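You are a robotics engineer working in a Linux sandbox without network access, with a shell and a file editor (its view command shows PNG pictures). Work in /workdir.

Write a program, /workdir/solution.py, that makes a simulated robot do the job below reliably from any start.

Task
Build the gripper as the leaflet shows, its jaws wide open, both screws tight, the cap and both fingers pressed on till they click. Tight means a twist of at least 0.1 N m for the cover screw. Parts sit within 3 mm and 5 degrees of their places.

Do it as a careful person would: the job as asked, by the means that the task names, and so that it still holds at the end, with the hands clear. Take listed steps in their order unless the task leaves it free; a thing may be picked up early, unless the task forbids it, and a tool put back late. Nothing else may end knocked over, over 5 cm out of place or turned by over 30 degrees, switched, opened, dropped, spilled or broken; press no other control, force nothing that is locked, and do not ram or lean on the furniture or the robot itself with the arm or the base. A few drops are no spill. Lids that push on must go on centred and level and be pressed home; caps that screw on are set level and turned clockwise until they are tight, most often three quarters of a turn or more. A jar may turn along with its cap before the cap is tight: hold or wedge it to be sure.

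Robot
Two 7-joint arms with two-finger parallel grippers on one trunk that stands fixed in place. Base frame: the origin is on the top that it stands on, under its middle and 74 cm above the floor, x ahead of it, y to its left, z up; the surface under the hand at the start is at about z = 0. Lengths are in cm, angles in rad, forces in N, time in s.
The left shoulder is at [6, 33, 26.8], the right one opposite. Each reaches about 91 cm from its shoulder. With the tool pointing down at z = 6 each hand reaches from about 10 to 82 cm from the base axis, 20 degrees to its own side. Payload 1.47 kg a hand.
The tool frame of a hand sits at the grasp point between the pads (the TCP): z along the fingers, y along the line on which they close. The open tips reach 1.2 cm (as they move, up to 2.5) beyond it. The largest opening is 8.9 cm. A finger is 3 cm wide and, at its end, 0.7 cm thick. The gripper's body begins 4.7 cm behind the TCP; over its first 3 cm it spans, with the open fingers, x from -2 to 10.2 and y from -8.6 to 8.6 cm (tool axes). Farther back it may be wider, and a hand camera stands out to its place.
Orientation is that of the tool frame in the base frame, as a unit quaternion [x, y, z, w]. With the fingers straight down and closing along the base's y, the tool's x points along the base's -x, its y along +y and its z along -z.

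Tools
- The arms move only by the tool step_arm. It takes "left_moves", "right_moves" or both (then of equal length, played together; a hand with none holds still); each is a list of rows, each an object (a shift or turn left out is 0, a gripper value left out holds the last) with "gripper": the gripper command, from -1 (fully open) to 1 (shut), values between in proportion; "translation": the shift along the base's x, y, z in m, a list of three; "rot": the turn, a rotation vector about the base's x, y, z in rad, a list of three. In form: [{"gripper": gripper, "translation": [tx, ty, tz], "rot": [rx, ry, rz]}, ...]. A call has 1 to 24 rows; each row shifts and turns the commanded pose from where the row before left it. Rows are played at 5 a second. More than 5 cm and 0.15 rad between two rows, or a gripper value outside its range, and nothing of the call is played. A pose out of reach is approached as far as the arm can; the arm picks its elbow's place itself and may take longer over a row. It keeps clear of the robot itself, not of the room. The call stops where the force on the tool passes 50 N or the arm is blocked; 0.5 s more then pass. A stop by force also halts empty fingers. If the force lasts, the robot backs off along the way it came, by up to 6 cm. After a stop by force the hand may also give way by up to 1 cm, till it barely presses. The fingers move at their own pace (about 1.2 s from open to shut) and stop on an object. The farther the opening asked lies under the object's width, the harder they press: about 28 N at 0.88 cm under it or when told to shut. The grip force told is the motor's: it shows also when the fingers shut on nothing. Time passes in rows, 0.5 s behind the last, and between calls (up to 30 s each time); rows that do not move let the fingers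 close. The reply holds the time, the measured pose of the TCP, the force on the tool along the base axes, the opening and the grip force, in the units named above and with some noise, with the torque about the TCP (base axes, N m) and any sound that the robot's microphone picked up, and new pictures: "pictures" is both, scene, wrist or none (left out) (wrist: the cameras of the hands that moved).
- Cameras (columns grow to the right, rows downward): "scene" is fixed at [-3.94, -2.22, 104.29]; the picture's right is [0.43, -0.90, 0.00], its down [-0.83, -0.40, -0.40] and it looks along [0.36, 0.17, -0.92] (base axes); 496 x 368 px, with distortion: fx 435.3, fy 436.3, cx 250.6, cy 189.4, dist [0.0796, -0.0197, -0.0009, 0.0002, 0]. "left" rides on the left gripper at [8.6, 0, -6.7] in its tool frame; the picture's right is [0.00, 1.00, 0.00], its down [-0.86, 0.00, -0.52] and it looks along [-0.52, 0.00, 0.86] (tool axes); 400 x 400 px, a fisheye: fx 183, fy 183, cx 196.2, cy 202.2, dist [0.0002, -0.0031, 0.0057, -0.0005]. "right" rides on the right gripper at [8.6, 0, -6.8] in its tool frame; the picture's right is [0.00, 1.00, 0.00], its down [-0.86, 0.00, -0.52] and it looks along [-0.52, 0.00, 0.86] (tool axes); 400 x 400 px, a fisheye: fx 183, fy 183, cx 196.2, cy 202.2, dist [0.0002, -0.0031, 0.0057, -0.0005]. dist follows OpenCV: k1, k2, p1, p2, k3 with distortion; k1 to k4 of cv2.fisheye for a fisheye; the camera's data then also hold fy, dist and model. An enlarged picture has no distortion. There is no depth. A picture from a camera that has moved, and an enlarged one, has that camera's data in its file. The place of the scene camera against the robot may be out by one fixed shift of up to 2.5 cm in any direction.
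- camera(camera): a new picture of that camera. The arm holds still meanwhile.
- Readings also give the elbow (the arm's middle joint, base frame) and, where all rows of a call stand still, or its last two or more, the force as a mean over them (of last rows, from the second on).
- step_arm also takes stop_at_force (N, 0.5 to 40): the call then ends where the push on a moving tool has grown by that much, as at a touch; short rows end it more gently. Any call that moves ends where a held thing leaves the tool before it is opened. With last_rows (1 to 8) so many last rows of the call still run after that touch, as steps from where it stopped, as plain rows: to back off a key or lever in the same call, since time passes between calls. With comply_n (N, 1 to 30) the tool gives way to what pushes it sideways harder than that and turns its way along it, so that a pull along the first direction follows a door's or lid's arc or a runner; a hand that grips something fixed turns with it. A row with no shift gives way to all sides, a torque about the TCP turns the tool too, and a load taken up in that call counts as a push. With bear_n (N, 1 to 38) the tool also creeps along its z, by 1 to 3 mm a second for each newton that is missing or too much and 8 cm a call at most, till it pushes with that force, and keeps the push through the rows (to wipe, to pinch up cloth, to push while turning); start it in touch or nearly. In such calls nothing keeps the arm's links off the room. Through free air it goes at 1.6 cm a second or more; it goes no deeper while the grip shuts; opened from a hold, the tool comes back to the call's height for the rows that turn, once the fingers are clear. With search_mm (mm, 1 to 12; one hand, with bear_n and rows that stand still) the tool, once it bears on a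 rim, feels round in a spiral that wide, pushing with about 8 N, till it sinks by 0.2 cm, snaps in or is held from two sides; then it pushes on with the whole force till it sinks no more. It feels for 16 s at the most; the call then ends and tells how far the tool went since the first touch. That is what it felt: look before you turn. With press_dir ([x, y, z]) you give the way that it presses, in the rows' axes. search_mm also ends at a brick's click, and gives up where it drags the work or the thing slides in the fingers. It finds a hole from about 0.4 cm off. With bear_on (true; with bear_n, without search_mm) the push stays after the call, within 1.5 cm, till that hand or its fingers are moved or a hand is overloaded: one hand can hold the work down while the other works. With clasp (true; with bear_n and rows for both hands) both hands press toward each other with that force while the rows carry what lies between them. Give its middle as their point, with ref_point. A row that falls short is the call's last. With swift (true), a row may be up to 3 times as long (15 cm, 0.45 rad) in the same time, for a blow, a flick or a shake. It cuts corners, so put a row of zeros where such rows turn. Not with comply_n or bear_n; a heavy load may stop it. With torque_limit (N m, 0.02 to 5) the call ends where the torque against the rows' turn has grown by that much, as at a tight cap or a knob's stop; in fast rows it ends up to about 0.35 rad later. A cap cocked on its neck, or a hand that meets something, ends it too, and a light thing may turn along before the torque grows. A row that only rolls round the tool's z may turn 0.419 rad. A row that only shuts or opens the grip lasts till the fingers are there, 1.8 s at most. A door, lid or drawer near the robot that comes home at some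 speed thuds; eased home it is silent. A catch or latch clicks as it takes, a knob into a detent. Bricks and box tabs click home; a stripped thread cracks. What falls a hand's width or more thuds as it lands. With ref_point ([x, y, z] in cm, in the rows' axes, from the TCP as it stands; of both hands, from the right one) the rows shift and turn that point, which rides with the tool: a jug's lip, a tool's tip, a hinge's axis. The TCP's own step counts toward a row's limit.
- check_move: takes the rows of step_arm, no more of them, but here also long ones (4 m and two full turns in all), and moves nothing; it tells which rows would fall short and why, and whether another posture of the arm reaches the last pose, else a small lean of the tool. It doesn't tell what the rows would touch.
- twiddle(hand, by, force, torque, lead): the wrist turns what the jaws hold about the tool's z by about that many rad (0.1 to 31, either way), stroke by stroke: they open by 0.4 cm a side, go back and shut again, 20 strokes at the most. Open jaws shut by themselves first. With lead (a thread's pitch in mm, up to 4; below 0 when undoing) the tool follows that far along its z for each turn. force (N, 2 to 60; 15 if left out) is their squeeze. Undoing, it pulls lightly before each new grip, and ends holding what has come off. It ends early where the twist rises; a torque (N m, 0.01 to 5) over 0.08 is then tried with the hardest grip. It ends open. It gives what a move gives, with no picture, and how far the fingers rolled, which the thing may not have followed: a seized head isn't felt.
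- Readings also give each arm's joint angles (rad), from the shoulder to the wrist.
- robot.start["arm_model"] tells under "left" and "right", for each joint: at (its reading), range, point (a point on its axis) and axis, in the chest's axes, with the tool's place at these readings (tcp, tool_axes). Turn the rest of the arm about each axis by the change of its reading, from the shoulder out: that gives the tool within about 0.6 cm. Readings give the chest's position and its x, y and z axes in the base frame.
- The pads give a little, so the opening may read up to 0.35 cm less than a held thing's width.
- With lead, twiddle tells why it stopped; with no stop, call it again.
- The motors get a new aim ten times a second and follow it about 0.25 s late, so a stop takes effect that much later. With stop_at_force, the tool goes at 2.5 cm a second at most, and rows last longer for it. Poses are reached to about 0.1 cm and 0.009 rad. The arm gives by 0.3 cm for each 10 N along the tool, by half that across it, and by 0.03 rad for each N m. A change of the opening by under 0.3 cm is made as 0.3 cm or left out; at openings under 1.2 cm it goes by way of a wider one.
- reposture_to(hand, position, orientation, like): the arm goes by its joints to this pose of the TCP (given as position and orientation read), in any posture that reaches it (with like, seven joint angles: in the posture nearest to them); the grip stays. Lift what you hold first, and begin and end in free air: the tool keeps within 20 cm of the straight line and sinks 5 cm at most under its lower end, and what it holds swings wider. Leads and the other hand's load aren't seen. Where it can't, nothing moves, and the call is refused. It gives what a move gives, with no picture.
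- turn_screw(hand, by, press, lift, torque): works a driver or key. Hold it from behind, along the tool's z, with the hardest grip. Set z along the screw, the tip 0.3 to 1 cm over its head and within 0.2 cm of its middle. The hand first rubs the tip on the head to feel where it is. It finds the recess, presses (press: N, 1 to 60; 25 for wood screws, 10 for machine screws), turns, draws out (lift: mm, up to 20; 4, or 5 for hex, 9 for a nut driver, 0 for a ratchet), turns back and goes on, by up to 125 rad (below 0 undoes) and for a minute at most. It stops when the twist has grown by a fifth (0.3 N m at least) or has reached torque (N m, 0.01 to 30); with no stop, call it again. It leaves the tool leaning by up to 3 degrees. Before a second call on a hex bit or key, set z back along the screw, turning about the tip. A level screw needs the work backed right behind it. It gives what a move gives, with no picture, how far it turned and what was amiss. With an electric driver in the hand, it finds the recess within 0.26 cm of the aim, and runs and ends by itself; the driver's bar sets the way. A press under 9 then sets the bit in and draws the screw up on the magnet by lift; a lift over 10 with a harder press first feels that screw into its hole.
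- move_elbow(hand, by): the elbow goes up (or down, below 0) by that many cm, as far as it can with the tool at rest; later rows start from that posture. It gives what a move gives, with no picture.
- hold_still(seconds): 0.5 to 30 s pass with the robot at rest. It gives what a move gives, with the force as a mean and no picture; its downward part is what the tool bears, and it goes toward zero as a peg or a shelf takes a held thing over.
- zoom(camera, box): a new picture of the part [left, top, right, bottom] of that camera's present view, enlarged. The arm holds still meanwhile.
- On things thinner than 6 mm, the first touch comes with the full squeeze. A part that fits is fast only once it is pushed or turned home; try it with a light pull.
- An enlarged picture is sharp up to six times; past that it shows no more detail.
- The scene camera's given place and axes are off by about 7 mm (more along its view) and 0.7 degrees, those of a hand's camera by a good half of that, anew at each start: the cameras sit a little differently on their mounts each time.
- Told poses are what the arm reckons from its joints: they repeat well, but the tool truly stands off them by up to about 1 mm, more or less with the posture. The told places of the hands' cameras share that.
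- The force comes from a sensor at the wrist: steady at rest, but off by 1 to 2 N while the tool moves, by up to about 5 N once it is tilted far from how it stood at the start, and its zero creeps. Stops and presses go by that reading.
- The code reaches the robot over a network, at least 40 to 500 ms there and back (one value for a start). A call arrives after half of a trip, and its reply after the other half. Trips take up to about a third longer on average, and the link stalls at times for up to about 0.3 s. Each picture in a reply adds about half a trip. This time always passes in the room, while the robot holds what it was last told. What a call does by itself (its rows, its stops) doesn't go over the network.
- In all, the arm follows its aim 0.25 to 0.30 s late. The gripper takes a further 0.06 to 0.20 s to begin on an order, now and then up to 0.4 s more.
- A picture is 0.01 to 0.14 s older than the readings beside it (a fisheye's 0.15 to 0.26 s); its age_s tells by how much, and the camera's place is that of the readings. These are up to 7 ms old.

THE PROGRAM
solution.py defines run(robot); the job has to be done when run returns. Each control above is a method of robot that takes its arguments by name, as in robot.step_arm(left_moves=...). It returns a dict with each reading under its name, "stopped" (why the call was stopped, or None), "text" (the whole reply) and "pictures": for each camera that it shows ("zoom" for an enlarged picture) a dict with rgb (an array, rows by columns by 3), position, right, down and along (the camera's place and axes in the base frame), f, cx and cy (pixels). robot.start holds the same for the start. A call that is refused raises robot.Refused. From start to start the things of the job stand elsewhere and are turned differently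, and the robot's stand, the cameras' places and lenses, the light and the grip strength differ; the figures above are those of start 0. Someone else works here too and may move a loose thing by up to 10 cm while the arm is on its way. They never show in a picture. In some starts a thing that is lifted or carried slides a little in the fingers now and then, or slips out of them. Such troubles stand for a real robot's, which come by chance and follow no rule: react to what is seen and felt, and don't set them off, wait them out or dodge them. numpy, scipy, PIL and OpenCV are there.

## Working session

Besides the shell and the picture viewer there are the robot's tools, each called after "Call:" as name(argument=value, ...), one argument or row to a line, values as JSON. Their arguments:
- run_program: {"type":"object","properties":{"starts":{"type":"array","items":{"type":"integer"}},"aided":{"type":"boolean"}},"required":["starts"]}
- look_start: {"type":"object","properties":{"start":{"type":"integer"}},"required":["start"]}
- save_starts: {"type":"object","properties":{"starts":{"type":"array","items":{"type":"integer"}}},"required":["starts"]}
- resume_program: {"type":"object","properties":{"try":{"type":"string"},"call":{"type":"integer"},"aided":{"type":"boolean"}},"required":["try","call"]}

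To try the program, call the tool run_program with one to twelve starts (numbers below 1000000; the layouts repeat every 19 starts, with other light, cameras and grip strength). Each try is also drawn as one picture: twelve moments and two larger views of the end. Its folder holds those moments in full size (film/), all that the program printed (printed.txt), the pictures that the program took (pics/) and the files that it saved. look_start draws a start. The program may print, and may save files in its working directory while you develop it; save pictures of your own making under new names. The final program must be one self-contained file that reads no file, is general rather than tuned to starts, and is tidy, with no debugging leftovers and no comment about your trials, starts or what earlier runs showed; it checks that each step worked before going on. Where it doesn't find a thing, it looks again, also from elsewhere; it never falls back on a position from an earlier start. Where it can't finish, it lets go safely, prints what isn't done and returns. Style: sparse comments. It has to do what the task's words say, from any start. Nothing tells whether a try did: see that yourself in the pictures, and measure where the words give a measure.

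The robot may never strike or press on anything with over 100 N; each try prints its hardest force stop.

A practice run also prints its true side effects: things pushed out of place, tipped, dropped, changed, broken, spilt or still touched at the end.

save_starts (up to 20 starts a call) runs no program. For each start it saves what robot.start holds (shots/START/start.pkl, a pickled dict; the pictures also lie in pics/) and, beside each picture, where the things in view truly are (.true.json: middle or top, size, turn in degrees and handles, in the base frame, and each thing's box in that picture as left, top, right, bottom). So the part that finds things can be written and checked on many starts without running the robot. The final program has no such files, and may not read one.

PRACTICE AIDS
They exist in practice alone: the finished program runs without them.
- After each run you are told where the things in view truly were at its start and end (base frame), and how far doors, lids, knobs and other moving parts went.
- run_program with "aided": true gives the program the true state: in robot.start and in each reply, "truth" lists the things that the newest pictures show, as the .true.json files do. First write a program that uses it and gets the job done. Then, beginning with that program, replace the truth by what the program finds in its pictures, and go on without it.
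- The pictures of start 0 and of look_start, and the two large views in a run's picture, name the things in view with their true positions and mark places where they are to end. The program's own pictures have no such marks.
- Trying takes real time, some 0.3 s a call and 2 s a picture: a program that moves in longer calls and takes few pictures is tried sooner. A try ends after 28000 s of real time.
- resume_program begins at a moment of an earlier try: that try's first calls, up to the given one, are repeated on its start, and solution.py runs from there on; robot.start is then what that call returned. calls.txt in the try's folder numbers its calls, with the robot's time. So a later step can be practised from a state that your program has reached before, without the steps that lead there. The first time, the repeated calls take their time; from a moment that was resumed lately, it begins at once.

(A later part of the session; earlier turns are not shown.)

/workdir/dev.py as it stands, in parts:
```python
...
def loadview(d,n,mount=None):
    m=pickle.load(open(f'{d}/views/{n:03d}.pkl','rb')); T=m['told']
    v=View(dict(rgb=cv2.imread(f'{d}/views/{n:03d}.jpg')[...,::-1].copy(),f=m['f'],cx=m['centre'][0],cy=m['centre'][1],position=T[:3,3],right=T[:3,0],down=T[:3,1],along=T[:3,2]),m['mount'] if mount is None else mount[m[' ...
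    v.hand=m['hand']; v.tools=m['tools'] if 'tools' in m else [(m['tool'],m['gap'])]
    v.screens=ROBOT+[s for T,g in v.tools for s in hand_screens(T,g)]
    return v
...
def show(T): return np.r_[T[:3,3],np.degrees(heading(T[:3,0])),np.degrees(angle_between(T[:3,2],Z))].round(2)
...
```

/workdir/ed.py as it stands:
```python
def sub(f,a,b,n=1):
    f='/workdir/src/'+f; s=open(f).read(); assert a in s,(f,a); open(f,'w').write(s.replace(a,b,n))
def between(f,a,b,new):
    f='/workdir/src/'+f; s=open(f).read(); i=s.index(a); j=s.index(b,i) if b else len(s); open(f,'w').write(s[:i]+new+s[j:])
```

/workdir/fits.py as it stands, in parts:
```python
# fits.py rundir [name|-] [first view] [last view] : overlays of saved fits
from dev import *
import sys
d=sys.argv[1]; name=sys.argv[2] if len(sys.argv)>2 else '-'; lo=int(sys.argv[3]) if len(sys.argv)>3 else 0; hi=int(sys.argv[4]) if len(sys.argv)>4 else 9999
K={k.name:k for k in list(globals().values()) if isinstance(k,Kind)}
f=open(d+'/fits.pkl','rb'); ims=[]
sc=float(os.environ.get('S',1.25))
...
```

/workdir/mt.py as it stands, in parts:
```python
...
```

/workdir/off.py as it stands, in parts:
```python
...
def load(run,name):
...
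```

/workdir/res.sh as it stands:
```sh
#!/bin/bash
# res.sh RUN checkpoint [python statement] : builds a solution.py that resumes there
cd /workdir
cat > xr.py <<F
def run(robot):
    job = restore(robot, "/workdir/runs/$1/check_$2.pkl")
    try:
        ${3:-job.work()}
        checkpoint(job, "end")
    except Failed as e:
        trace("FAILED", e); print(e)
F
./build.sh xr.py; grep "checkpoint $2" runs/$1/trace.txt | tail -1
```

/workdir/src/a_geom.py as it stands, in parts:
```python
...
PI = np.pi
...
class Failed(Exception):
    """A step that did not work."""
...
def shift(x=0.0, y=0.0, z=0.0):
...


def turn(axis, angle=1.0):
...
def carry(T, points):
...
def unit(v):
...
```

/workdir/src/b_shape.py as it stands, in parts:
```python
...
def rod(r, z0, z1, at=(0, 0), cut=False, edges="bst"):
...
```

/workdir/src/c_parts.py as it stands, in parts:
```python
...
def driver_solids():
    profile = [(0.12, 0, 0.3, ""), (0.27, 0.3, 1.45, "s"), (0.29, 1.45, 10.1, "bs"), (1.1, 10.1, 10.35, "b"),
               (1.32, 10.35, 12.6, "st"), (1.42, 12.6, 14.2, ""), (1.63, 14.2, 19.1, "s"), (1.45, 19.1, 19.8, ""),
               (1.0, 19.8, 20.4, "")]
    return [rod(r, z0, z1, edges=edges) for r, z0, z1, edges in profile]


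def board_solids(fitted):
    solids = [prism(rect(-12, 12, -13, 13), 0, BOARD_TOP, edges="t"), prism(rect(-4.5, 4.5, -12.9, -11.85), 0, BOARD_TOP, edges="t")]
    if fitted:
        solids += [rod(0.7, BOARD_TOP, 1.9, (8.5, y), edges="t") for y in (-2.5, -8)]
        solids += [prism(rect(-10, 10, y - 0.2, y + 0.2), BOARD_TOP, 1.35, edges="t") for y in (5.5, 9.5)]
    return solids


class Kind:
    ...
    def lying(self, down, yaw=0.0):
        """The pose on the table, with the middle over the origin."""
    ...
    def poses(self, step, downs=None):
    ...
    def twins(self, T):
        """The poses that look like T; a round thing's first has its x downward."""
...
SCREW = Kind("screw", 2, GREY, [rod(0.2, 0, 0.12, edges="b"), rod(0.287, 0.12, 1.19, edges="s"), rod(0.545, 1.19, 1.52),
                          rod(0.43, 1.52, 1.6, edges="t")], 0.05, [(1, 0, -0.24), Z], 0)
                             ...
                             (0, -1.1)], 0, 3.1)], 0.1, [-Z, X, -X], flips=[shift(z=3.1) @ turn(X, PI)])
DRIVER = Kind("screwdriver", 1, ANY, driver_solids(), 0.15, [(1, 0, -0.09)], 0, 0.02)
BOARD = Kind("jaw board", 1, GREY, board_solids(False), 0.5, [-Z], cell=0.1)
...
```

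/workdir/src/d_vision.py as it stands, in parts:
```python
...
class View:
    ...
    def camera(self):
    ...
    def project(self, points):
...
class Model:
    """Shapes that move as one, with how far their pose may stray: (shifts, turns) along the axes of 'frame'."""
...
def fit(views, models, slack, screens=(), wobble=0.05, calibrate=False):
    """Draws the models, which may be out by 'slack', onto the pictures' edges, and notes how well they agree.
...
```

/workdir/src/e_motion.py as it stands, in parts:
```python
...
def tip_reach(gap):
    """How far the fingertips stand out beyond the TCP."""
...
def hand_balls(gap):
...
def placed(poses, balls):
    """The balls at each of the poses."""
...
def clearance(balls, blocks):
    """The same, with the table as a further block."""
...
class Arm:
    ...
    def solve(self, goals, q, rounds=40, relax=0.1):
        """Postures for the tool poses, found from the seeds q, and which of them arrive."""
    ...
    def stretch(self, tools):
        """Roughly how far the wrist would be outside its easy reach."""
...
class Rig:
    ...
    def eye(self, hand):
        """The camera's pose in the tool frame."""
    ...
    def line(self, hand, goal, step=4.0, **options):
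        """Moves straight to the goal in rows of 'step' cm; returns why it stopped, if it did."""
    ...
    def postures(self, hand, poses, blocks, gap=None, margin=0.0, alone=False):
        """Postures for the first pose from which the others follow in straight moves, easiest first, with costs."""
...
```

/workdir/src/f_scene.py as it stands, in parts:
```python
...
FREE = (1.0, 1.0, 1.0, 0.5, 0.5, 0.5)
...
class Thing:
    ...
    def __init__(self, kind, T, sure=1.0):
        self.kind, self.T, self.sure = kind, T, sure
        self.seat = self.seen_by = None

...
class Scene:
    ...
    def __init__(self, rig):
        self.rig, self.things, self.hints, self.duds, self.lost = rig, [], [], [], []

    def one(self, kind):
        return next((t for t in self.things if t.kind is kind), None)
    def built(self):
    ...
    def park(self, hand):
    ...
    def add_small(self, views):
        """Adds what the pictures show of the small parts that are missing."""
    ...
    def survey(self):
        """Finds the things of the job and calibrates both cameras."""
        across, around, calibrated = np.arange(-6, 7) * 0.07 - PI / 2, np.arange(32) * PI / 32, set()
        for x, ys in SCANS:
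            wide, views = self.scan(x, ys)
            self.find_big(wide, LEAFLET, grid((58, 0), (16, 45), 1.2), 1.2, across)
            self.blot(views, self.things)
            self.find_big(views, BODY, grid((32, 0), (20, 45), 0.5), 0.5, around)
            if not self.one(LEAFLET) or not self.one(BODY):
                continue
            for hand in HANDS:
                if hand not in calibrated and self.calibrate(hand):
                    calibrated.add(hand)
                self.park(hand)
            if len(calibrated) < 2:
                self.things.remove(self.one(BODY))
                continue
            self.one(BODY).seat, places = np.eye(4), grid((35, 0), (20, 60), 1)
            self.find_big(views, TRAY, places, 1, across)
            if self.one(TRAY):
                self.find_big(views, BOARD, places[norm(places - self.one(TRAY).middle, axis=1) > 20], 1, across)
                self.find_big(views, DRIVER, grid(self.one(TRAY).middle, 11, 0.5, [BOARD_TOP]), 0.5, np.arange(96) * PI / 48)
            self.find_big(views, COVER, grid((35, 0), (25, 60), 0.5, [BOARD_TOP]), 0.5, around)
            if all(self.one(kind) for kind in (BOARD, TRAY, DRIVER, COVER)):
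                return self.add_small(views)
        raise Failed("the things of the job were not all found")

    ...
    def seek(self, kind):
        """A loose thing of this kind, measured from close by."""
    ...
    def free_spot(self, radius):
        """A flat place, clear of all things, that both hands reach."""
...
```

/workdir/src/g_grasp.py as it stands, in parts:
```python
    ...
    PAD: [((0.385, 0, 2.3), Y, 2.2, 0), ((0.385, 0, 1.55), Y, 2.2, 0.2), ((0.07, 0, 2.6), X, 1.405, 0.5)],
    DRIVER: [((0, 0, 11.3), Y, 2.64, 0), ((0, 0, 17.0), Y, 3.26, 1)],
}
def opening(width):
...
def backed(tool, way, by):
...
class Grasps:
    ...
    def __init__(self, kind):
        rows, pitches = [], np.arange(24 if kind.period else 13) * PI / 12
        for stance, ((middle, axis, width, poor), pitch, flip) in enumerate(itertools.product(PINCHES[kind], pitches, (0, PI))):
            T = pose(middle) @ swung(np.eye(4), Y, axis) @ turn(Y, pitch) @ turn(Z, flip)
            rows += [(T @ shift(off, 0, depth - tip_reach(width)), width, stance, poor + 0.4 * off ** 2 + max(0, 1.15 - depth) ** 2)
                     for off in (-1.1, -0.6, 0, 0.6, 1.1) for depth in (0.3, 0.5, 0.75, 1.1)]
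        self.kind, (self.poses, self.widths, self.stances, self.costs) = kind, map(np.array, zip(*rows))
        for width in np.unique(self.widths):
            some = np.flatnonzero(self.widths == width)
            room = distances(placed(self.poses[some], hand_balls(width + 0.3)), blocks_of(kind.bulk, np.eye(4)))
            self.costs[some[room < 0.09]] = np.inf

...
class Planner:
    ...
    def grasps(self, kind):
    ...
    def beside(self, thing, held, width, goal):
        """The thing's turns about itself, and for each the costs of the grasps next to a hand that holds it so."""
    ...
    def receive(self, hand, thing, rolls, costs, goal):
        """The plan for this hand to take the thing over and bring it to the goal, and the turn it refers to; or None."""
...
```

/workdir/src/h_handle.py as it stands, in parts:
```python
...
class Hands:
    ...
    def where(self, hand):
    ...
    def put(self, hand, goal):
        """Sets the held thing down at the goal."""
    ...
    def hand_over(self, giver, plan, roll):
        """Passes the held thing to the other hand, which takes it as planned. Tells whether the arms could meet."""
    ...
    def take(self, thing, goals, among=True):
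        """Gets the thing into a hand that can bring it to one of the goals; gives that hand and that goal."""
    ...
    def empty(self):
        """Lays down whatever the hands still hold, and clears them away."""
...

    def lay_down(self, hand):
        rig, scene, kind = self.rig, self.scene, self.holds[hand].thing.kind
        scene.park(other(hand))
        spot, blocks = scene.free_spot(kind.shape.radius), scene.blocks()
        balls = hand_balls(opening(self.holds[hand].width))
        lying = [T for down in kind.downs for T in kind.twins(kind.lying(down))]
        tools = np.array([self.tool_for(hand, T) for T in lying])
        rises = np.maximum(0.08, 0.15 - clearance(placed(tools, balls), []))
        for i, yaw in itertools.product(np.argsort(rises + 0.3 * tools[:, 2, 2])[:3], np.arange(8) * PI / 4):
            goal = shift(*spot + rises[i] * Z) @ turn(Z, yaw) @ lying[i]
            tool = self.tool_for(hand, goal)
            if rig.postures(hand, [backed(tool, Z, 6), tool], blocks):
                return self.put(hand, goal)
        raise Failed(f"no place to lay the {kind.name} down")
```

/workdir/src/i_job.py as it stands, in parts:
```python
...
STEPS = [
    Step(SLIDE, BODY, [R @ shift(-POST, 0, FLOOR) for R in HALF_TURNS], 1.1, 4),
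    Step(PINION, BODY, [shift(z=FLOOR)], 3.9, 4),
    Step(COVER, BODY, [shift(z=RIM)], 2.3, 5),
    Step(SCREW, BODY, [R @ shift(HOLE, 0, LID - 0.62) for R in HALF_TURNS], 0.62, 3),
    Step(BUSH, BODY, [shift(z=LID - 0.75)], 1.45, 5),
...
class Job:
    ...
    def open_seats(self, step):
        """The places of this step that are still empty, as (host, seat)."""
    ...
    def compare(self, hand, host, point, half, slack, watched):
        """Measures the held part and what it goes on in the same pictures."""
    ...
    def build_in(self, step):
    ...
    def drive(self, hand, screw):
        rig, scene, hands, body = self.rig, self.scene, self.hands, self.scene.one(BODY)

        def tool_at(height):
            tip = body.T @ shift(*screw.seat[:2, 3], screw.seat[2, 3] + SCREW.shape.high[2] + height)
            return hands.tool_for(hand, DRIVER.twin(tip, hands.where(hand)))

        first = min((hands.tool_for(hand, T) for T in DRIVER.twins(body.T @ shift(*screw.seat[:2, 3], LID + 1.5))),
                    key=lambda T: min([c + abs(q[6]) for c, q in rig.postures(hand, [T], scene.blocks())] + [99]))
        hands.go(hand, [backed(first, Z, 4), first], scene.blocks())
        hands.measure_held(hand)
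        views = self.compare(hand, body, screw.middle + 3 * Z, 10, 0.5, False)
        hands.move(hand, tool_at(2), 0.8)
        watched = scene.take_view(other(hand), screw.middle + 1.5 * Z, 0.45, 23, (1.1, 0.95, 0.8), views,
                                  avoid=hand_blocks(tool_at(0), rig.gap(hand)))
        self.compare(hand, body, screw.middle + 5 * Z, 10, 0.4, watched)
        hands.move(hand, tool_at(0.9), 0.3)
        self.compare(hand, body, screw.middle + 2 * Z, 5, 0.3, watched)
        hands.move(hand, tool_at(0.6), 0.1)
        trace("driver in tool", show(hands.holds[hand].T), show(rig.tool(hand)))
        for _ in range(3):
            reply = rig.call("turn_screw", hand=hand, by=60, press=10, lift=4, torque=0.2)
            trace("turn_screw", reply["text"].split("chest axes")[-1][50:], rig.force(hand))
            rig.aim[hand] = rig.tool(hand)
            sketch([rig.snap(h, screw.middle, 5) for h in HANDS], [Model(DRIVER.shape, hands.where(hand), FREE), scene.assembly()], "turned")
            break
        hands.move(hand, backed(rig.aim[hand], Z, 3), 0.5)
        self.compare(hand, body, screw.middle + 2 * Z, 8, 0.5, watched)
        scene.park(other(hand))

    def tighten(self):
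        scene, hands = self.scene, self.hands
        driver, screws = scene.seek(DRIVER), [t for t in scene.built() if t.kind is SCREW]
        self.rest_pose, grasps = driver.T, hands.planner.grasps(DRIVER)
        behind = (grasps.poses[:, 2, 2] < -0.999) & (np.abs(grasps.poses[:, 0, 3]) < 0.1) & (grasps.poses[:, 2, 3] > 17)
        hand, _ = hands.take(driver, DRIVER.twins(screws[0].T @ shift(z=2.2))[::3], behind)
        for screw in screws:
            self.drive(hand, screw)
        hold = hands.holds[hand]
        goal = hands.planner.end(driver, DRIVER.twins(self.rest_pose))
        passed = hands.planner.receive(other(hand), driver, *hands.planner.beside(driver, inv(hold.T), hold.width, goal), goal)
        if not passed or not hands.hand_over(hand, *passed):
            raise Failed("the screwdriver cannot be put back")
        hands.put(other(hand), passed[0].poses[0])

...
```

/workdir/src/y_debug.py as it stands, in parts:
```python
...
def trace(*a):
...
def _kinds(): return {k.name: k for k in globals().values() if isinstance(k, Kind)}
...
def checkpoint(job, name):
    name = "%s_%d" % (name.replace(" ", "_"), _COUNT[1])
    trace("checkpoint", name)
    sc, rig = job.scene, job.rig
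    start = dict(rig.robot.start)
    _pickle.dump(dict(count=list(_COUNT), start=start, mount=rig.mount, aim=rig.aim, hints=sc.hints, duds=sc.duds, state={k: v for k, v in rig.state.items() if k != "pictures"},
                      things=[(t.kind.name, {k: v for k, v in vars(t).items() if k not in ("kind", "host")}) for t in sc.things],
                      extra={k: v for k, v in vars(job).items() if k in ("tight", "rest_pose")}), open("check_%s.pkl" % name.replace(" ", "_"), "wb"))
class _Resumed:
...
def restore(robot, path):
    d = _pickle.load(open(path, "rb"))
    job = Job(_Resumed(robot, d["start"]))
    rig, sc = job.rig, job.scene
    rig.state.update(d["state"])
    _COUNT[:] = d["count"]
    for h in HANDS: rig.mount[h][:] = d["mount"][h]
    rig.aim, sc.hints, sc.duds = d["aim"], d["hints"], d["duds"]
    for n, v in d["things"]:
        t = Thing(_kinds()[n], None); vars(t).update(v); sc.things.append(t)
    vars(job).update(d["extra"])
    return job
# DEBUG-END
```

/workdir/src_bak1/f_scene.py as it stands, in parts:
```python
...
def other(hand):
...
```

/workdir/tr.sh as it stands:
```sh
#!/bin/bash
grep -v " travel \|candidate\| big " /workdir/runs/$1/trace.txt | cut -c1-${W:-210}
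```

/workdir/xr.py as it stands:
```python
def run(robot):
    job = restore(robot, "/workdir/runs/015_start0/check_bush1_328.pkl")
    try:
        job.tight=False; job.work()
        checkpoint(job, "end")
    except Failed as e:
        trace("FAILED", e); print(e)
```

Call:
resume_program(
  try="015_start0",
  call=328,
)

```text
start 0: the program ran to its end; ended at 579 s after 33 calls; force stops 0; side effects: none; picture: runs/016_start0/film.png
truly, at the start (base frame, cm): gripper body middle [32.1, 8.5, 4.4], turned -102.0 degrees; toothed slide middle [29.8, 42.0, 2.6], turned -90.0 degrees; red finger pad middle [44.1, 18.5, 1.6], turned -158.0 degrees; toothed slide middle [21.5, 38.0, 2.2], turned -11.0 degrees; red finger pad middle [63.6, 38.5, 1.6], turned 138.0 degrees; brass pinion middle [14.6, -6.0, 1.3], turned -56.0 degrees; blue slotted cover middle [35.3, -13.5, 1.3], turned -90.0 degrees; flanged bush middle [34.9, -33.5, 0.8], turned 73.0 degrees; gripper finger middle [30.0, 22.2, 1.1], turned -112.0 degrees; gripper finger middle [41.9, 31.9, 1.9], turned -12.0 degrees; yellow shaft cap middle [22.3, 2.4, 0.7], turned 144.0 degrees; cover screw middle [41.4, 5.0, 0.4], turned 129.0 degrees; cover screw middle [22.6, 6.4, 0.4], turned -37.0 degrees; gripper leaflet middle [62.3, 7.4, 13.3], turned -90.0 degrees; cross screwdriver middle [44.3, -16.5, 2.4], turned -90.0 degrees; jaw board middle [36.8, 36.5, 0.5], turned -90.0 degrees
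truly, at the end (base frame, cm): gripper body middle [32.1, 8.5, 4.4], turned -101.0 degrees; toothed slide middle [31.7, 6.7, 6.7], turned 79.0 degrees; red finger pad middle [44.1, 18.5, 1.6], turned -158.0 degrees; toothed slide middle [32.4, 10.2, 6.7], turned -101.0 degrees; brass pinion middle [32.1, 8.5, 6.3], turned 7.0 degrees; blue slotted cover middle [32.1, 8.5, 6.5], turned -102.0 degrees; flanged bush middle [34.9, -33.5, 0.8], turned 73.0 degrees; gripper finger middle [30.0, 22.2, 1.1], turned -112.0 degrees; gripper finger middle [41.9, 31.9, 1.9], turned -12.0 degrees; yellow shaft cap middle [22.3, 2.4, 0.7], turned 144.0 degrees; cover screw middle [33.3, 14.4, 6.9], turned 72.0 degrees; cover screw middle [30.9, 2.6, 6.9], turned -77.0 degrees; cross screwdriver middle [43.9, -16.6, 2.4], turned -91.0 degrees; cover board middle [36.8, -16.5, 0.9], turned -90.0 degrees; gripper leaflet middle [62.3, 7.4, 13.3], turned -90.0 degrees
a thing left the jaws
```

```bash
cd /workdir && W=260 ./tr.sh 016_start0 | cut -d' ' -f1,2,4- | tail -30; S=0.8 C=5 python3 fits.py runs/016_start0 - 0 999
```

```text
c328 v119 cpu0 checkpoint driver_328
c337 v122 cpu1 identify screwdriver 0.72/46.0 0.67/40.1
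c337 v122 cpu1 inspect right screwdriver 3 [ 44.17 -26.47   0.71  88.94  83.69] True [ 44.2  -26.51   0.92  89.34  84.77] low 0.55 0.71 1.00
c349 v125 cpu4 identify screwdriver 0.83/59.0 0.84/59.9
c349 v125 cpu4 inspect left screwdriver 3 [ 44.01 -26.6    1.18  94.4   86.05] True [ 43.99 -26.56   0.94  89.4   85.05] low 0.52 0.83 1.00
c349 v125 cpu6 pick left screwdriver cost 1.78 grasp [ -2.29   0.    11.29  -0.   105.  ] tool [ 44.11 -15.51   4.2   89.39 169.95]
c355 v126 cpu6 last look [ 0.08  0.07  0.    0.06 -0.    0.27] 0.85 33.46
c357 v126 cpu6 down [ 0.    0.03  0.03 -0.07 -0.18  0.11] [0.1 0.1 1.1]
c359 v126 cpu6 closed left screwdriver gap 2.73 width 2.64 [0.3 0.3 1.7]
c361 v126 cpu6   reply step_arm {'stopped': 'stopped in row 4 (left hand): the held thing left the tool; the commanded pose is now the measured one'}
c361 v126 cpu6 FAILED a thing left the jaws
7
```

View /workdir/v/a.png

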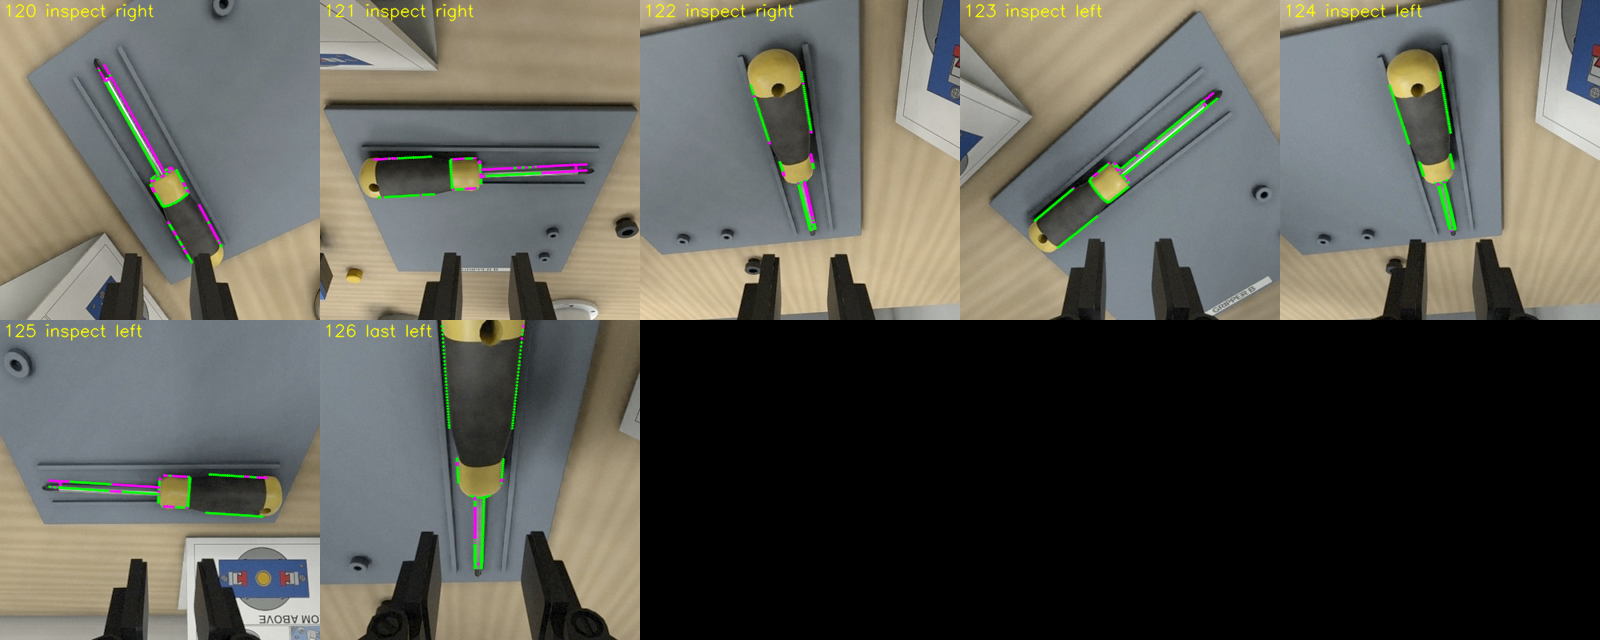

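```bash
cd /workdir && cat > t7.py <<'E'
from dev import *
d='runs/016_start0'
vs=[loadview(d,n) for n in (123,124,125,126)]
T=[m[0][1] for r in iter(lambda f=open(d+'/fits.pkl','rb'):(pickle.load(f) if f.peek(1) else None),None) if r['name']=='last' for m in r['models']][0]
m=Model(DRIVER.shape,T,FREE); fit(vs,[m],0.3,wobble=0.03); fit(vs,[m],0.1,wobble=0.03); print(show(m.T),m.share,carry(m.T,[0,0,20]))
ims=[]
for v in (vs[0],vs[2],vs[3]):
    a=m.T[:3,2]; o=m.T[:3,3]; eye=v.camera[:3,3]; side=unit(np.cross(a,eye-o))
    zs=np.arange(-1,22,1/60); rs=np.arange(-2.5,2.5,1/60)
    P=o+zs[None,:,None]*a+rs[:,None,None]*side
    im=cv2.remap(v.rgb[...,::-1],v.project(P).astype(np.float32),None,cv2.INTER_CUBIC); im=(255*(im/255.)**0.6).astype(np.uint8)
    for z in range(0,22): cv2.line(im,(int((z+1)*60),0),(int((z+1)*60),18),(0,0,255),1); cv2.putText(im,str(z),(int((z+1)*60)+2,15),0,0.45,(0,0,255))
    for s in DRIVER.shape.solids:
        for sg in (-1,1): cv2.line(im,(int((s['z'][0]+1)*60),int((sg*s['r']+2.5)*60)),(int((s['z'][1]+1)*60),int((sg*s['r']+2.5)*60)),(0,255,0),1)
    ims.append(im)
cv2.imwrite('v/a.png',np.vstack(ims))
E
python3 t7.py
```

```text
[ 44.04 -26.58   1.1   89.67  85.7 ] 0.8359981087986165 [44.185 -6.632  2.595]
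```

View /workdir/v/a.png

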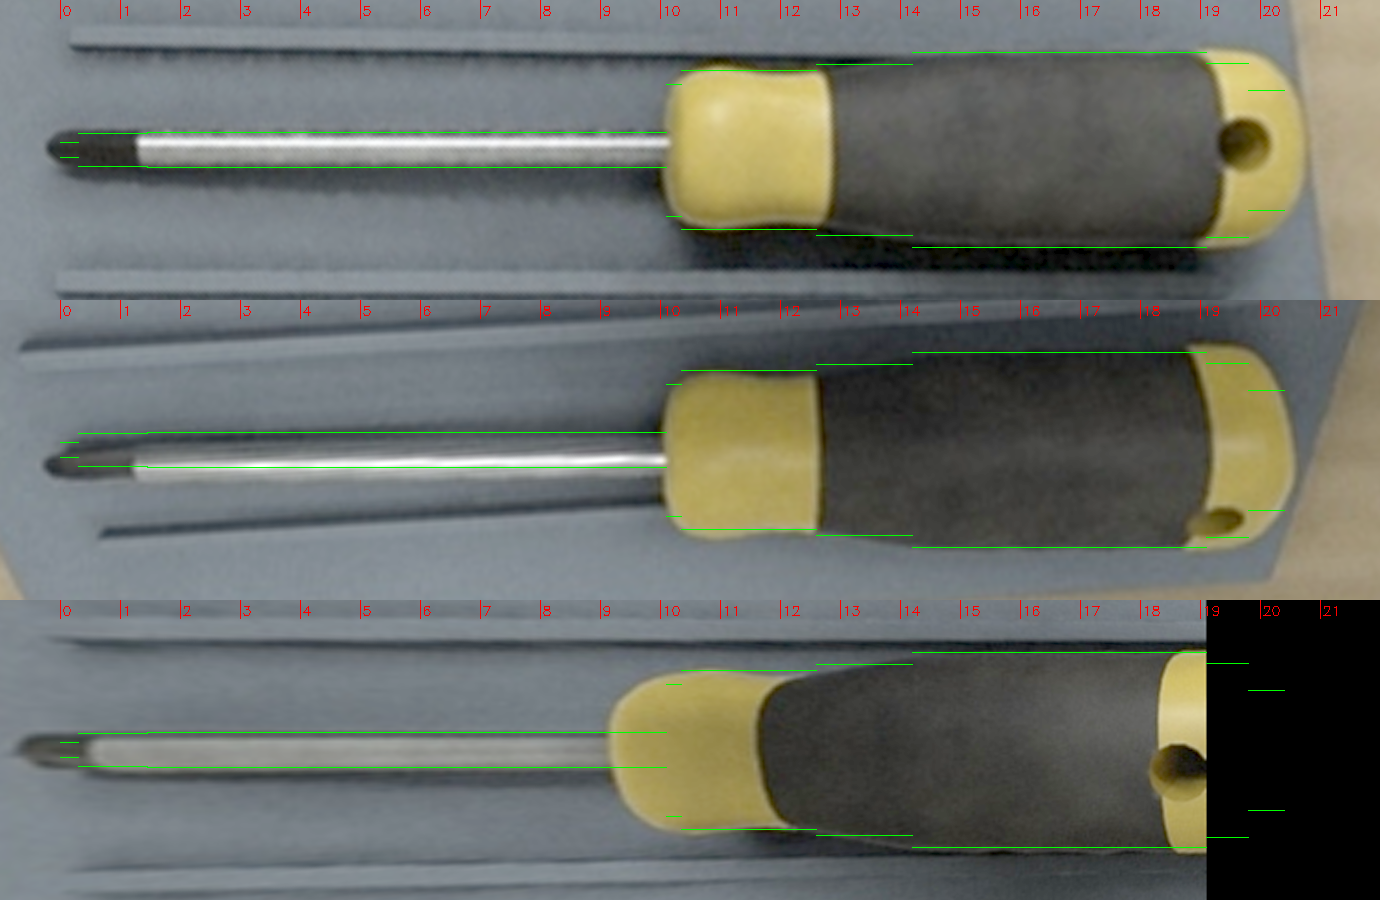

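```bash
cd /workdir && cat >> t7.py <<'E'
def tri(obs):
    A=np.zeros((3,3)); b=np.zeros(3)
    for v,(z,r) in zip((vs[0],vs[2],vs[3]),obs):
        a=m.T[:3,2]; o=m.T[:3,3]; eye=v.camera[:3,3]; side=unit(np.cross(a,eye-o)); w=unit(o+z*a+r*side-eye); P=np.eye(3)-np.outer(w,w); A+=P; b+=P@eye
    p=np.linalg.solve(A,b); print(p, carry(inv(m.T),p))
tri([(-0.22,-0.03),(-0.27,0.26),(-0.72,-0.02)])
tri([(1.28,0.02),(1.22,0.27),(0.6,0.05)])
print([v.camera[:3,3] for v in vs], m.T[:3,0])
E
python3 t7.py
```

```text
[ 44.04 -26.58   1.1   89.67  85.7 ] 0.8359981087986165 [44.185 -6.632  2.595]
[ 44.047 -26.735   1.431] [-0.345 -0.011 -0.134]
[ 44.101 -25.274   1.589] [-0.394 -0.054  1.335]
[array([ 49.828, -21.091,  25.992]), array([47.269,  0.396, 20.391]), array([ 27.107, -16.308,  20.41 ]), array([43.704, -5.355, 16.192])] [ 0.     0.075 -0.997]
```

```bash
cd /workdir && python3 - <<'E'
from ed import *
between('c_parts.py',"    profile = [(0.12","    return [rod(r, z0",'''    profile = [(0.17, 0, 0.4, "s"), (0.28, 0.4, 1.45, "s"), (0.29, 1.45, 10.2, "bs"), (1.1, 10.2, 10.5, "b"),
               (1.35, 10.5, 11.5, "s"), (1.29, 11.5, 12.8, "st"), (1.45, 12.8, 14.6, ""), (1.6, 14.6, 16.2, "s"),
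               (1.65, 16.2, 19.3, "st"), (1.5, 19.3, 20.2, ""), (1.0, 20.2, 20.8, "")]
''')
sub('c_parts.py',"[(1, 0, -0.09)]","[(1, 0, -0.05)]")
sub('g_grasp.py',"DRIVER: [((0, 0, 11.3), Y, 2.64, 0), ((0, 0, 17.0), Y, 3.26, 1)]","DRIVER: [((0, 0, 14.4), Y, 3.2, 0), ((0, 0, 17.4), Y, 3.3, 1)]")
sub('i_job.py',"(grasps.poses[:, 2, 3] > 17)","(grasps.poses[:, 2, 3] > 18)")
E
./res.sh 015_start0 bush1_328 "job.tight=False; job.work()"
```

```text
c328 v119 t513 cpu8 checkpoint bush1_328
```

Call:
resume_program(
  try="015_start0",
  call=328,
)

```text
start 0: the program ran to its end; ended at 551 s after 19 calls; force stops 0; side effects: none; picture: runs/017_start0/film.png
truly, at the start (base frame, cm): gripper body middle [32.1, 8.5, 4.4], turned -102.0 degrees; toothed slide middle [29.8, 42.0, 2.6], turned -90.0 degrees; red finger pad middle [44.1, 18.5, 1.6], turned -158.0 degrees; toothed slide middle [21.5, 38.0, 2.2], turned -11.0 degrees; red finger pad middle [63.6, 38.5, 1.6], turned 138.0 degrees; brass pinion middle [14.6, -6.0, 1.3], turned -56.0 degrees; blue slotted cover middle [35.3, -13.5, 1.3], turned -90.0 degrees; flanged bush middle [34.9, -33.5, 0.8], turned 73.0 degrees; gripper finger middle [30.0, 22.2, 1.1], turned -112.0 degrees; gripper finger middle [41.9, 31.9, 1.9], turned -12.0 degrees; yellow shaft cap middle [22.3, 2.4, 0.7], turned 144.0 degrees; cover screw middle [41.4, 5.0, 0.4], turned 129.0 degrees; cover screw middle [22.6, 6.4, 0.4], turned -37.0 degrees; gripper leaflet middle [62.3, 7.4, 13.3], turned -90.0 degrees; cross screwdriver middle [44.3, -16.5, 2.4], turned -90.0 degrees; jaw board middle [36.8, 36.5, 0.5], turned -90.0 degrees
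truly, at the end (base frame, cm): gripper body middle [32.1, 8.5, 4.4], turned -101.0 degrees; toothed slide middle [31.7, 6.7, 6.7], turned 79.0 degrees; red finger pad middle [44.1, 18.5, 1.6], turned -158.0 degrees; toothed slide middle [32.4, 10.2, 6.7], turned -101.0 degrees; red finger pad middle [63.6, 38.5, 1.6], turned 138.0 degrees; brass pinion middle [32.1, 8.5, 6.3], turned 7.0 degrees; blue slotted cover middle [32.1, 8.5, 6.5], turned -102.0 degrees; flanged bush middle [34.9, -33.5, 0.8], turned 73.0 degrees; gripper finger middle [30.0, 22.2, 1.1], turned -112.0 degrees; gripper finger middle [41.9, 31.9, 1.9], turned -12.0 degrees; yellow shaft cap middle [22.3, 2.4, 0.7], turned 144.0 degrees; cover screw middle [33.3, 14.4, 6.9], turned 72.0 degrees; cover screw middle [30.9, 2.6, 6.9], turned -77.0 degrees; cross screwdriver middle [44.1, -0.8, 1.8], turned -100.0 degrees; gripper leaflet middle [62.3, 7.4, 13.3], turned -90.0 degrees; cover board middle [36.8, -16.5, 0.9], turned -90.0 degrees
a thing left the jaws
```

```bash
cd /workdir && W=360 ./tr.sh 017_start0 | cut -d' ' -f1,2,4- | head -50
```

```text
c328 v119 cpu0 checkpoint driver_328
c337 v122 cpu2 identify screwdriver 0.65/42.0 0.70/48.3 0.50/20.9
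c337 v122 cpu2 inspect right screwdriver 3 [ 44.17 -26.76   1.26 111.31  86.25] True [ 44.18 -26.78   1.39  89.48  87.01] low 0.56 0.69 1.00
c337 v122 cpu4 pick right screwdriver cost 0.94 grasp [ -2.19   0.    13.8  151.12  90.  ] tool [ 44.31 -13.11   4.3   89.48 177.01]
c340 v123 cpu4 last look [ 0.01  0.1   0.    0.06 -0.   -0.  ] 0.80 38.56
c342 v123 cpu4 down [-0.03  0.03 -0.    0.03  0.01  0.03] [-0.1  0.1  0.1]
c344 v123 cpu4 closed right screwdriver gap 3.28 width 3.20 [0.5 0.5 0.3]
c347 v123 cpu5   reply reposture_to {'stopped': 'stopped (right hand): the held thing left the tool; the commanded pose is now the measured one'}
c347 v123 cpu5 FAILED a thing left the jaws
```

```bash
cd /workdir && python3 - <<'E'
from ed import *
sub('c_parts.py',"BOARD_TOP, 1.35, edges","BOARD_TOP, 1.2, edges")
between('g_grasp.py',"            rows += [(T @ shift(off","        self.kind, (self.poses",'''            rows += [(T @ shift(off, 0, depth - tip_reach(width)), width, stance, poor + 0.4 * off ** 2 + heft * (1.15 - depth) ** 2)
                     for off in (-1.1, -0.6, 0, 0.6, 1.1) for depth in (0.3, 0.5, 0.7, 1.1)]
''')
sub('g_grasp.py',"rows, pitches = [], np.arange(24 if kind.period else 13) * PI / 12","rows, pitches, heft = [], np.arange(24 if kind.period else 13) * PI / 12, max(1, kind.shape.radius / 2.5)")
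E
./res.sh 015_start0 bush1_328 "job.tight=False; job.work()"
```

```text
c328 v119 t513 cpu8 checkpoint bush1_328
```

Call:
resume_program(
  try="015_start0",
  call=328,
)

```text
start 0: the program ran to its end; ended at 551 s after 19 calls; force stops 0; side effects: none; picture: runs/018_start0/film.png
truly, at the start (base frame, cm): gripper body middle [32.1, 8.5, 4.4], turned -102.0 degrees; toothed slide middle [29.8, 42.0, 2.6], turned -90.0 degrees; red finger pad middle [44.1, 18.5, 1.6], turned -158.0 degrees; toothed slide middle [21.5, 38.0, 2.2], turned -11.0 degrees; red finger pad middle [63.6, 38.5, 1.6], turned 138.0 degrees; brass pinion middle [14.6, -6.0, 1.3], turned -56.0 degrees; blue slotted cover middle [35.3, -13.5, 1.3], turned -90.0 degrees; flanged bush middle [34.9, -33.5, 0.8], turned 73.0 degrees; gripper finger middle [30.0, 22.2, 1.1], turned -112.0 degrees; gripper finger middle [41.9, 31.9, 1.9], turned -12.0 degrees; yellow shaft cap middle [22.3, 2.4, 0.7], turned 144.0 degrees; cover screw middle [41.4, 5.0, 0.4], turned 129.0 degrees; cover screw middle [22.6, 6.4, 0.4], turned -37.0 degrees; gripper leaflet middle [62.3, 7.4, 13.3], turned -90.0 degrees; cross screwdriver middle [44.3, -16.5, 2.4], turned -90.0 degrees; jaw board middle [36.8, 36.5, 0.5], turned -90.0 degrees
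truly, at the end (base frame, cm): gripper body middle [32.1, 8.5, 4.4], turned -102.0 degrees; toothed slide middle [31.7, 6.7, 6.7], turned 79.0 degrees; red finger pad middle [44.1, 18.5, 1.6], turned -158.0 degrees; toothed slide middle [32.4, 10.2, 6.7], turned -101.0 degrees; red finger pad middle [63.6, 38.5, 1.6], turned 138.0 degrees; brass pinion middle [32.1, 8.5, 6.3], turned 7.0 degrees; blue slotted cover middle [32.1, 8.5, 6.5], turned -102.0 degrees; flanged bush middle [34.9, -33.5, 0.8], turned 73.0 degrees; gripper finger middle [30.0, 22.2, 1.1], turned -112.0 degrees; gripper finger middle [41.9, 31.9, 1.9], turned -12.0 degrees; yellow shaft cap middle [22.3, 2.4, 0.7], turned 144.0 degrees; cover screw middle [33.3, 14.4, 6.9], turned 72.0 degrees; cover screw middle [30.9, 2.6, 6.9], turned -77.0 degrees; cross screwdriver middle [42.5, 9.1, 1.5], turned 52.0 degrees; gripper leaflet middle [62.3, 7.4, 13.3], turned -90.0 degrees; cover board middle [36.8, -16.5, 0.9], turned -90.0 degrees
a thing left the jaws
```

```bash
cd /workdir && W=460 ./tr.sh 018_start0 | cut -d' ' -f1,2,4- | head -40
```

```text
c328 v119 cpu0 checkpoint driver_328
c337 v122 cpu2 identify screwdriver 0.66/42.2 0.70/48.4 0.50/21.4
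c337 v122 cpu2 inspect right screwdriver 3 [ 44.17 -26.76   1.28  79.64  86.08] True [ 44.19 -26.78   1.43  89.45  86.99] low 0.60 0.68 1.00
c337 v122 cpu4 pick right screwdriver cost 1.53 grasp [ -1.79   0.    13.8  151.12  90.  ] tool [ 44.32 -13.09   3.94  89.45 176.99]
c340 v123 cpu4 last look [ 0.03  0.11  0.    0.06 -0.    0.04] 0.81 38.56
c342 v123 cpu4 down [ 0.01 -0.02  0.02 -0.07 -0.07 -0.06] [0.3 0.1 0.2]
c344 v123 cpu4 closed right screwdriver gap 3.31 width 3.20 [-0.1  0.4  0.6]
c347 v123 cpu5   reply reposture_to {'stopped': 'stopped (right hand): the held thing left the tool; the commanded pose is now the measured one'}
c347 v123 cpu5 FAILED a thing left the jaws
```

```bash
cd /workdir && awk '/^== c34[2-7] /{p=1} /^== c348/{p=0} p' runs/018_start0/replies.txt | grep "^==\|^time\|^right_pos\|^right_wrist\|^right_torque\|^right_finger\|heard\|right_joint" | cut -c1-330 | paste -sd' ' | sed 's/== /\n/g' | sed 's/right_//g'; tail -3 runs/018_start0/calls.txt; ls runs/018_start0 runs/018_start0/film
```

```text
c342 step_arm {'moves': "12 x {'translation': [0.0, 0.0, -0.0018], 'rot': [0.0, 0.0, 0.0]}", 'stop_at_force': 5} time: 543.0 position: [44.35, -13.01, 3.98] wrist_force: [0.3, 0.1, 0.2] torque: [-0.03, 0.03, 0.01] finger_gap: 4.29 finger_force: 0.0 joint angles: [0.468, 0.213, 0.002, 2.409, 0.096, 0.499, -1.176] 
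c343 step_arm {'moves': "1 x {'gripper': 1.0}"} time: 544.6 position: [44.33, -13.01, 4.0] wrist_force: [-0.1, 0.3, 0.6] torque: [-0.02, 0.02, 0.0] finger_gap: 3.31 finger_force: 28.2 joint angles: [0.468, 0.211, 0.002, 2.409, 0.096, 0.499, -1.176] 
c344 step_arm {'moves': '2 x {}'} time: 545.9 position: [44.34, -13.01, 4.0] wrist_force: [-0.1, 0.4, 0.6] torque: [-0.04, 0.03, 0.0] finger_gap: 3.31 finger_force: 28.3 joint angles: [0.468, 0.211, 0.002, 2.409, 0.096, 0.499, -1.176] 
c345 step_arm {'moves': "2 x {'translation': [0.0, 0.0, 0.003], 'rot': [0.0, 0.0, 0.0]}"} time: 547.1 position: [44.31, -13.03, 4.54] wrist_force: [0.3, 0.2, -0.8] torque: [-0.02, 0.03, 0.01] finger_gap: 3.31 finger_force: 27.7 joint angles: [0.468, 0.195, 0.002, 2.41, 0.094, 0.515, -1.175] 
c346 step_arm {'moves': "4 x {'translation': [0.0, 0.0, 0.0135], 'rot': [0.0, 0.0, 0.0]}"} time: 548.7 position: [44.26, -13.0, 9.92] wrist_force: [0.3, 0.3, -0.6] torque: [-0.04, 0.04, 0.01] finger_gap: 3.28 finger_force: 28.0 joint angles: [0.464, 0.063, 0.002, 2.382, 0.075, 0.674, -1.154] 
c347 reposture_to {'hand': 'right', 'position': [41.051418849948874, -1.9397503390830089, 28.40920355755391], 'like': [0.7101302044477684, -0.4052862336375372, -0.036880411082185455, 2.5408839144486186, 0.7928504813469905, 0.4238987731583436, -1.6446575218755475], 'orientation': [0.6209059225948782, 0.6915172636174325, 0.3531 time: 550.7 position: [41.46, -2.15, 27.48] wrist_force: [0.5, 0.5, 0.3] torque: [-0.08, 0.06, 0.01] finger_gap: 0.0 finger_force: 18.5 joint angles: [0.705, -0.377, -0.045, 2.525, 0.723, 0.443, -1.59]
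345 547.1 s step_arm
346 548.7 s step_arm
347 550.7 s reposture_to
runs/018_start0:
calls.txt
check_driver_328.pkl
film
film.png
fits.pkl
pics
printed.txt
replies.txt
solution.py
trace.txt
views

runs/018_start0/film:
00_511s.png
01_511s.png
02_511s.png
03_540s.png
04_540s.png
05_540s.png
06_540s.png
07_540s.png
08_540s.png
09_551s.png
10_551s.png
11_551s.png
```

```bash
cd /workdir && python3 - <<'E'
from ed import *
between('h_handle.py',"    def lay_down(self, hand):",None,'''    def lay_down(self, hand):
        """Lays the held thing in the open, or a tool in its place; through the other hand if need be."""
        scene, planner, hold = self.scene, self.planner, self.holds[hand]
        kind = hold.thing.kind
        scene.park(other(hand))
        if kind is DRIVER:
            goals = kind.twins(scene.driver_rest)
        else:
            spot = shift(*scene.free_spot(kind.shape.radius))
            goals = [spot @ turn(Z, k * PI / 4) @ T for down in kind.downs for T in kind.twins(kind.lying(down)) for k in range(8)]
        if self.put_any(hand, goals, (0.08, 0.3, 0.7)):
            return
        end = planner.end(hold.thing, goals[::1 + len(goals) // 50])
        passed = planner.receive(other(hand), hold.thing, *planner.beside(hold.thing, inv(hold.T), hold.width, end), end)
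        if passed and self.hand_over(hand, *passed):
            hand = other(hand)
        if not self.put_any(hand, goals, (0.08, 0.3, 0.7, 1.5, 3)):
            raise Failed(f"no place to lay the {kind.name} down")

    def put_any(self, hand, goals, rises):
        """Sets the held thing down at one of the goals, from as low as the hand has room for. Tells whether it could."""
        blocks, balls = self.scene.blocks(), hand_balls(opening(self.holds[hand].width))
        for rise in rises:
            tools = shift(z=rise) @ np.array(goals) @ inv(self.holds[hand].T)
            ease = np.where(clearance(placed(tools, balls), blocks) > 0.05, tools[:, 2, 2] + self.rig.arms[hand].stretch(tools), np.inf)
            for i in np.argsort(ease)[:12]:
                if np.isfinite(ease[i]) and self.rig.postures(hand, [backed(tools[i], Z, 6), tools[i]], blocks):
                    return self.put(hand, shift(z=rise) @ goals[i])
        return None
''')
sub('f_scene.py',"""                return self.add_small(views)
""","""                self.driver_rest = self.one(DRIVER).T
                return self.add_small(views)
""")
sub('f_scene.py',"""        self.rig, self.things, self.hints, self.duds, self.lost = rig, [], [], [], []
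""","""        self.rig, self.things, self.hints, self.duds, self.lost = rig, [], [], [], []
        self.driver_rest = None
""")
sub('y_debug.py',"""    vars(job).update(d["extra"])
""","""    vars(job).update(d["extra"])
    sc.driver_rest = d["rest"] if "rest" in d else sc.one(DRIVER).T
    sc.lost = [(_kinds()[n], p) for n, p in d.get("lost", [])]
""")
sub('y_debug.py',"hints=sc.hints,","hints=sc.hints, rest=sc.driver_rest, lost=[(k.name, p) for k, p in sc.lost],")
sub('y_debug.py','if k in ("tight", "rest_pose")','if k not in ("rig", "scene", "hands")')
sub('f_scene.py',"self.seat = self.seen_by = None","self.seat, self.seen_by, self.fast = None, None, False")
between('i_job.py',"    def tighten(self):",None,'''    def loose_screws(self):
        return [t for t in self.scene.built() if t.kind is SCREW and not t.fast]

    def tighten(self):
        hands, driver, poses = self.hands, self.scene.seek(DRIVER), self.hands.planner.grasps(DRIVER).poses
        behind = (poses[:, 2, 2] < -0.999) & (np.abs(poses[:, 0, 3]) < 0.1) & (poses[:, 2, 3] > 18)
        hand, _ = hands.take(driver, DRIVER.twins(self.loose_screws()[0].T @ shift(z=2.2))[::3], behind)
        for screw in self.loose_screws():
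            self.drive(hand, screw)
        hands.lay_down(hand)

    def persist(self, missing, attempt):
        """Tries until nothing is missing."""
        failures = 0
        while missing():
            checkpoint(self, attempt.__name__ if attempt.__name__[0] != "<" else "part")
            try:
                attempt()
            except Failed as why:
                trace("RETRY", why)
                failures += 1
                self.hands.empty()
                if failures > 3:
                    raise

    def work(self, steps=STEPS):
        for step in steps:
            self.persist(lambda: self.open_seats(step), lambda: self.build_in(step))
            if step.kind is SCREW:
                self.persist(self.loose_screws, self.tighten)
''')
sub('i_job.py',"""        self.compare(hand, body, screw.middle + 2 * Z, 8, 0.5, watched)
""","""        self.compare(hand, body, screw.middle + 2 * Z, 8, 0.5, watched)
        screw.fast = True
""")
E
./res.sh 015_start0 bush1_328 "job.work()"
```

```text
c328 v119 t513 cpu8 checkpoint bush1_328
```

Call:
resume_program(
  try="015_start0",
  call=328,
)

```text
start 0: the program ran to its end; ended at 1223 s after 347 calls; force stops 0; side effects: none; picture: runs/019_start0/film.png
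truly, at the start (base frame, cm): gripper body middle [32.1, 8.5, 4.4], turned -102.0 degrees; toothed slide middle [29.8, 42.0, 2.6], turned -90.0 degrees; red finger pad middle [44.1, 18.5, 1.6], turned -158.0 degrees; toothed slide middle [21.5, 38.0, 2.2], turned -11.0 degrees; red finger pad middle [63.6, 38.5, 1.6], turned 138.0 degrees; brass pinion middle [14.6, -6.0, 1.3], turned -56.0 degrees; blue slotted cover middle [35.3, -13.5, 1.3], turned -90.0 degrees; flanged bush middle [34.9, -33.5, 0.8], turned 73.0 degrees; gripper finger middle [30.0, 22.2, 1.1], turned -112.0 degrees; gripper finger middle [41.9, 31.9, 1.9], turned -12.0 degrees; yellow shaft cap middle [22.3, 2.4, 0.7], turned 144.0 degrees; cover screw middle [41.4, 5.0, 0.4], turned 129.0 degrees; cover screw middle [22.6, 6.4, 0.4], turned -37.0 degrees; gripper leaflet middle [62.3, 7.4, 13.3], turned -90.0 degrees; cross screwdriver middle [44.3, -16.5, 2.4], turned -90.0 degrees; jaw board middle [36.8, 36.5, 0.5], turned -90.0 degrees
truly, at the end (base frame, cm): gripper body middle [32.1, 8.5, 4.4], turned -102.0 degrees; toothed slide middle [31.7, 6.7, 6.7], turned 79.0 degrees; red finger pad middle [44.1, 18.5, 1.6], turned -158.0 degrees; toothed slide middle [32.5, 10.2, 6.7], turned -102.0 degrees; red finger pad middle [63.6, 38.5, 1.6], turned 138.0 degrees; blue slotted cover middle [32.1, 8.5, 6.5], turned -102.0 degrees; flanged bush middle [32.1, 8.5, 6.9], turned -39.0 degrees; gripper finger middle [51.5, 0.8, 1.4], turned 0.0 degrees; gripper finger middle [33.0, 12.7, 9.4], turned -102.0 degrees; yellow shaft cap middle [32.1, 8.5, 8.5], turned -135.0 degrees; cover screw middle [33.3, 14.4, 6.7], turned -163.0 degrees
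no way to take the finger
```

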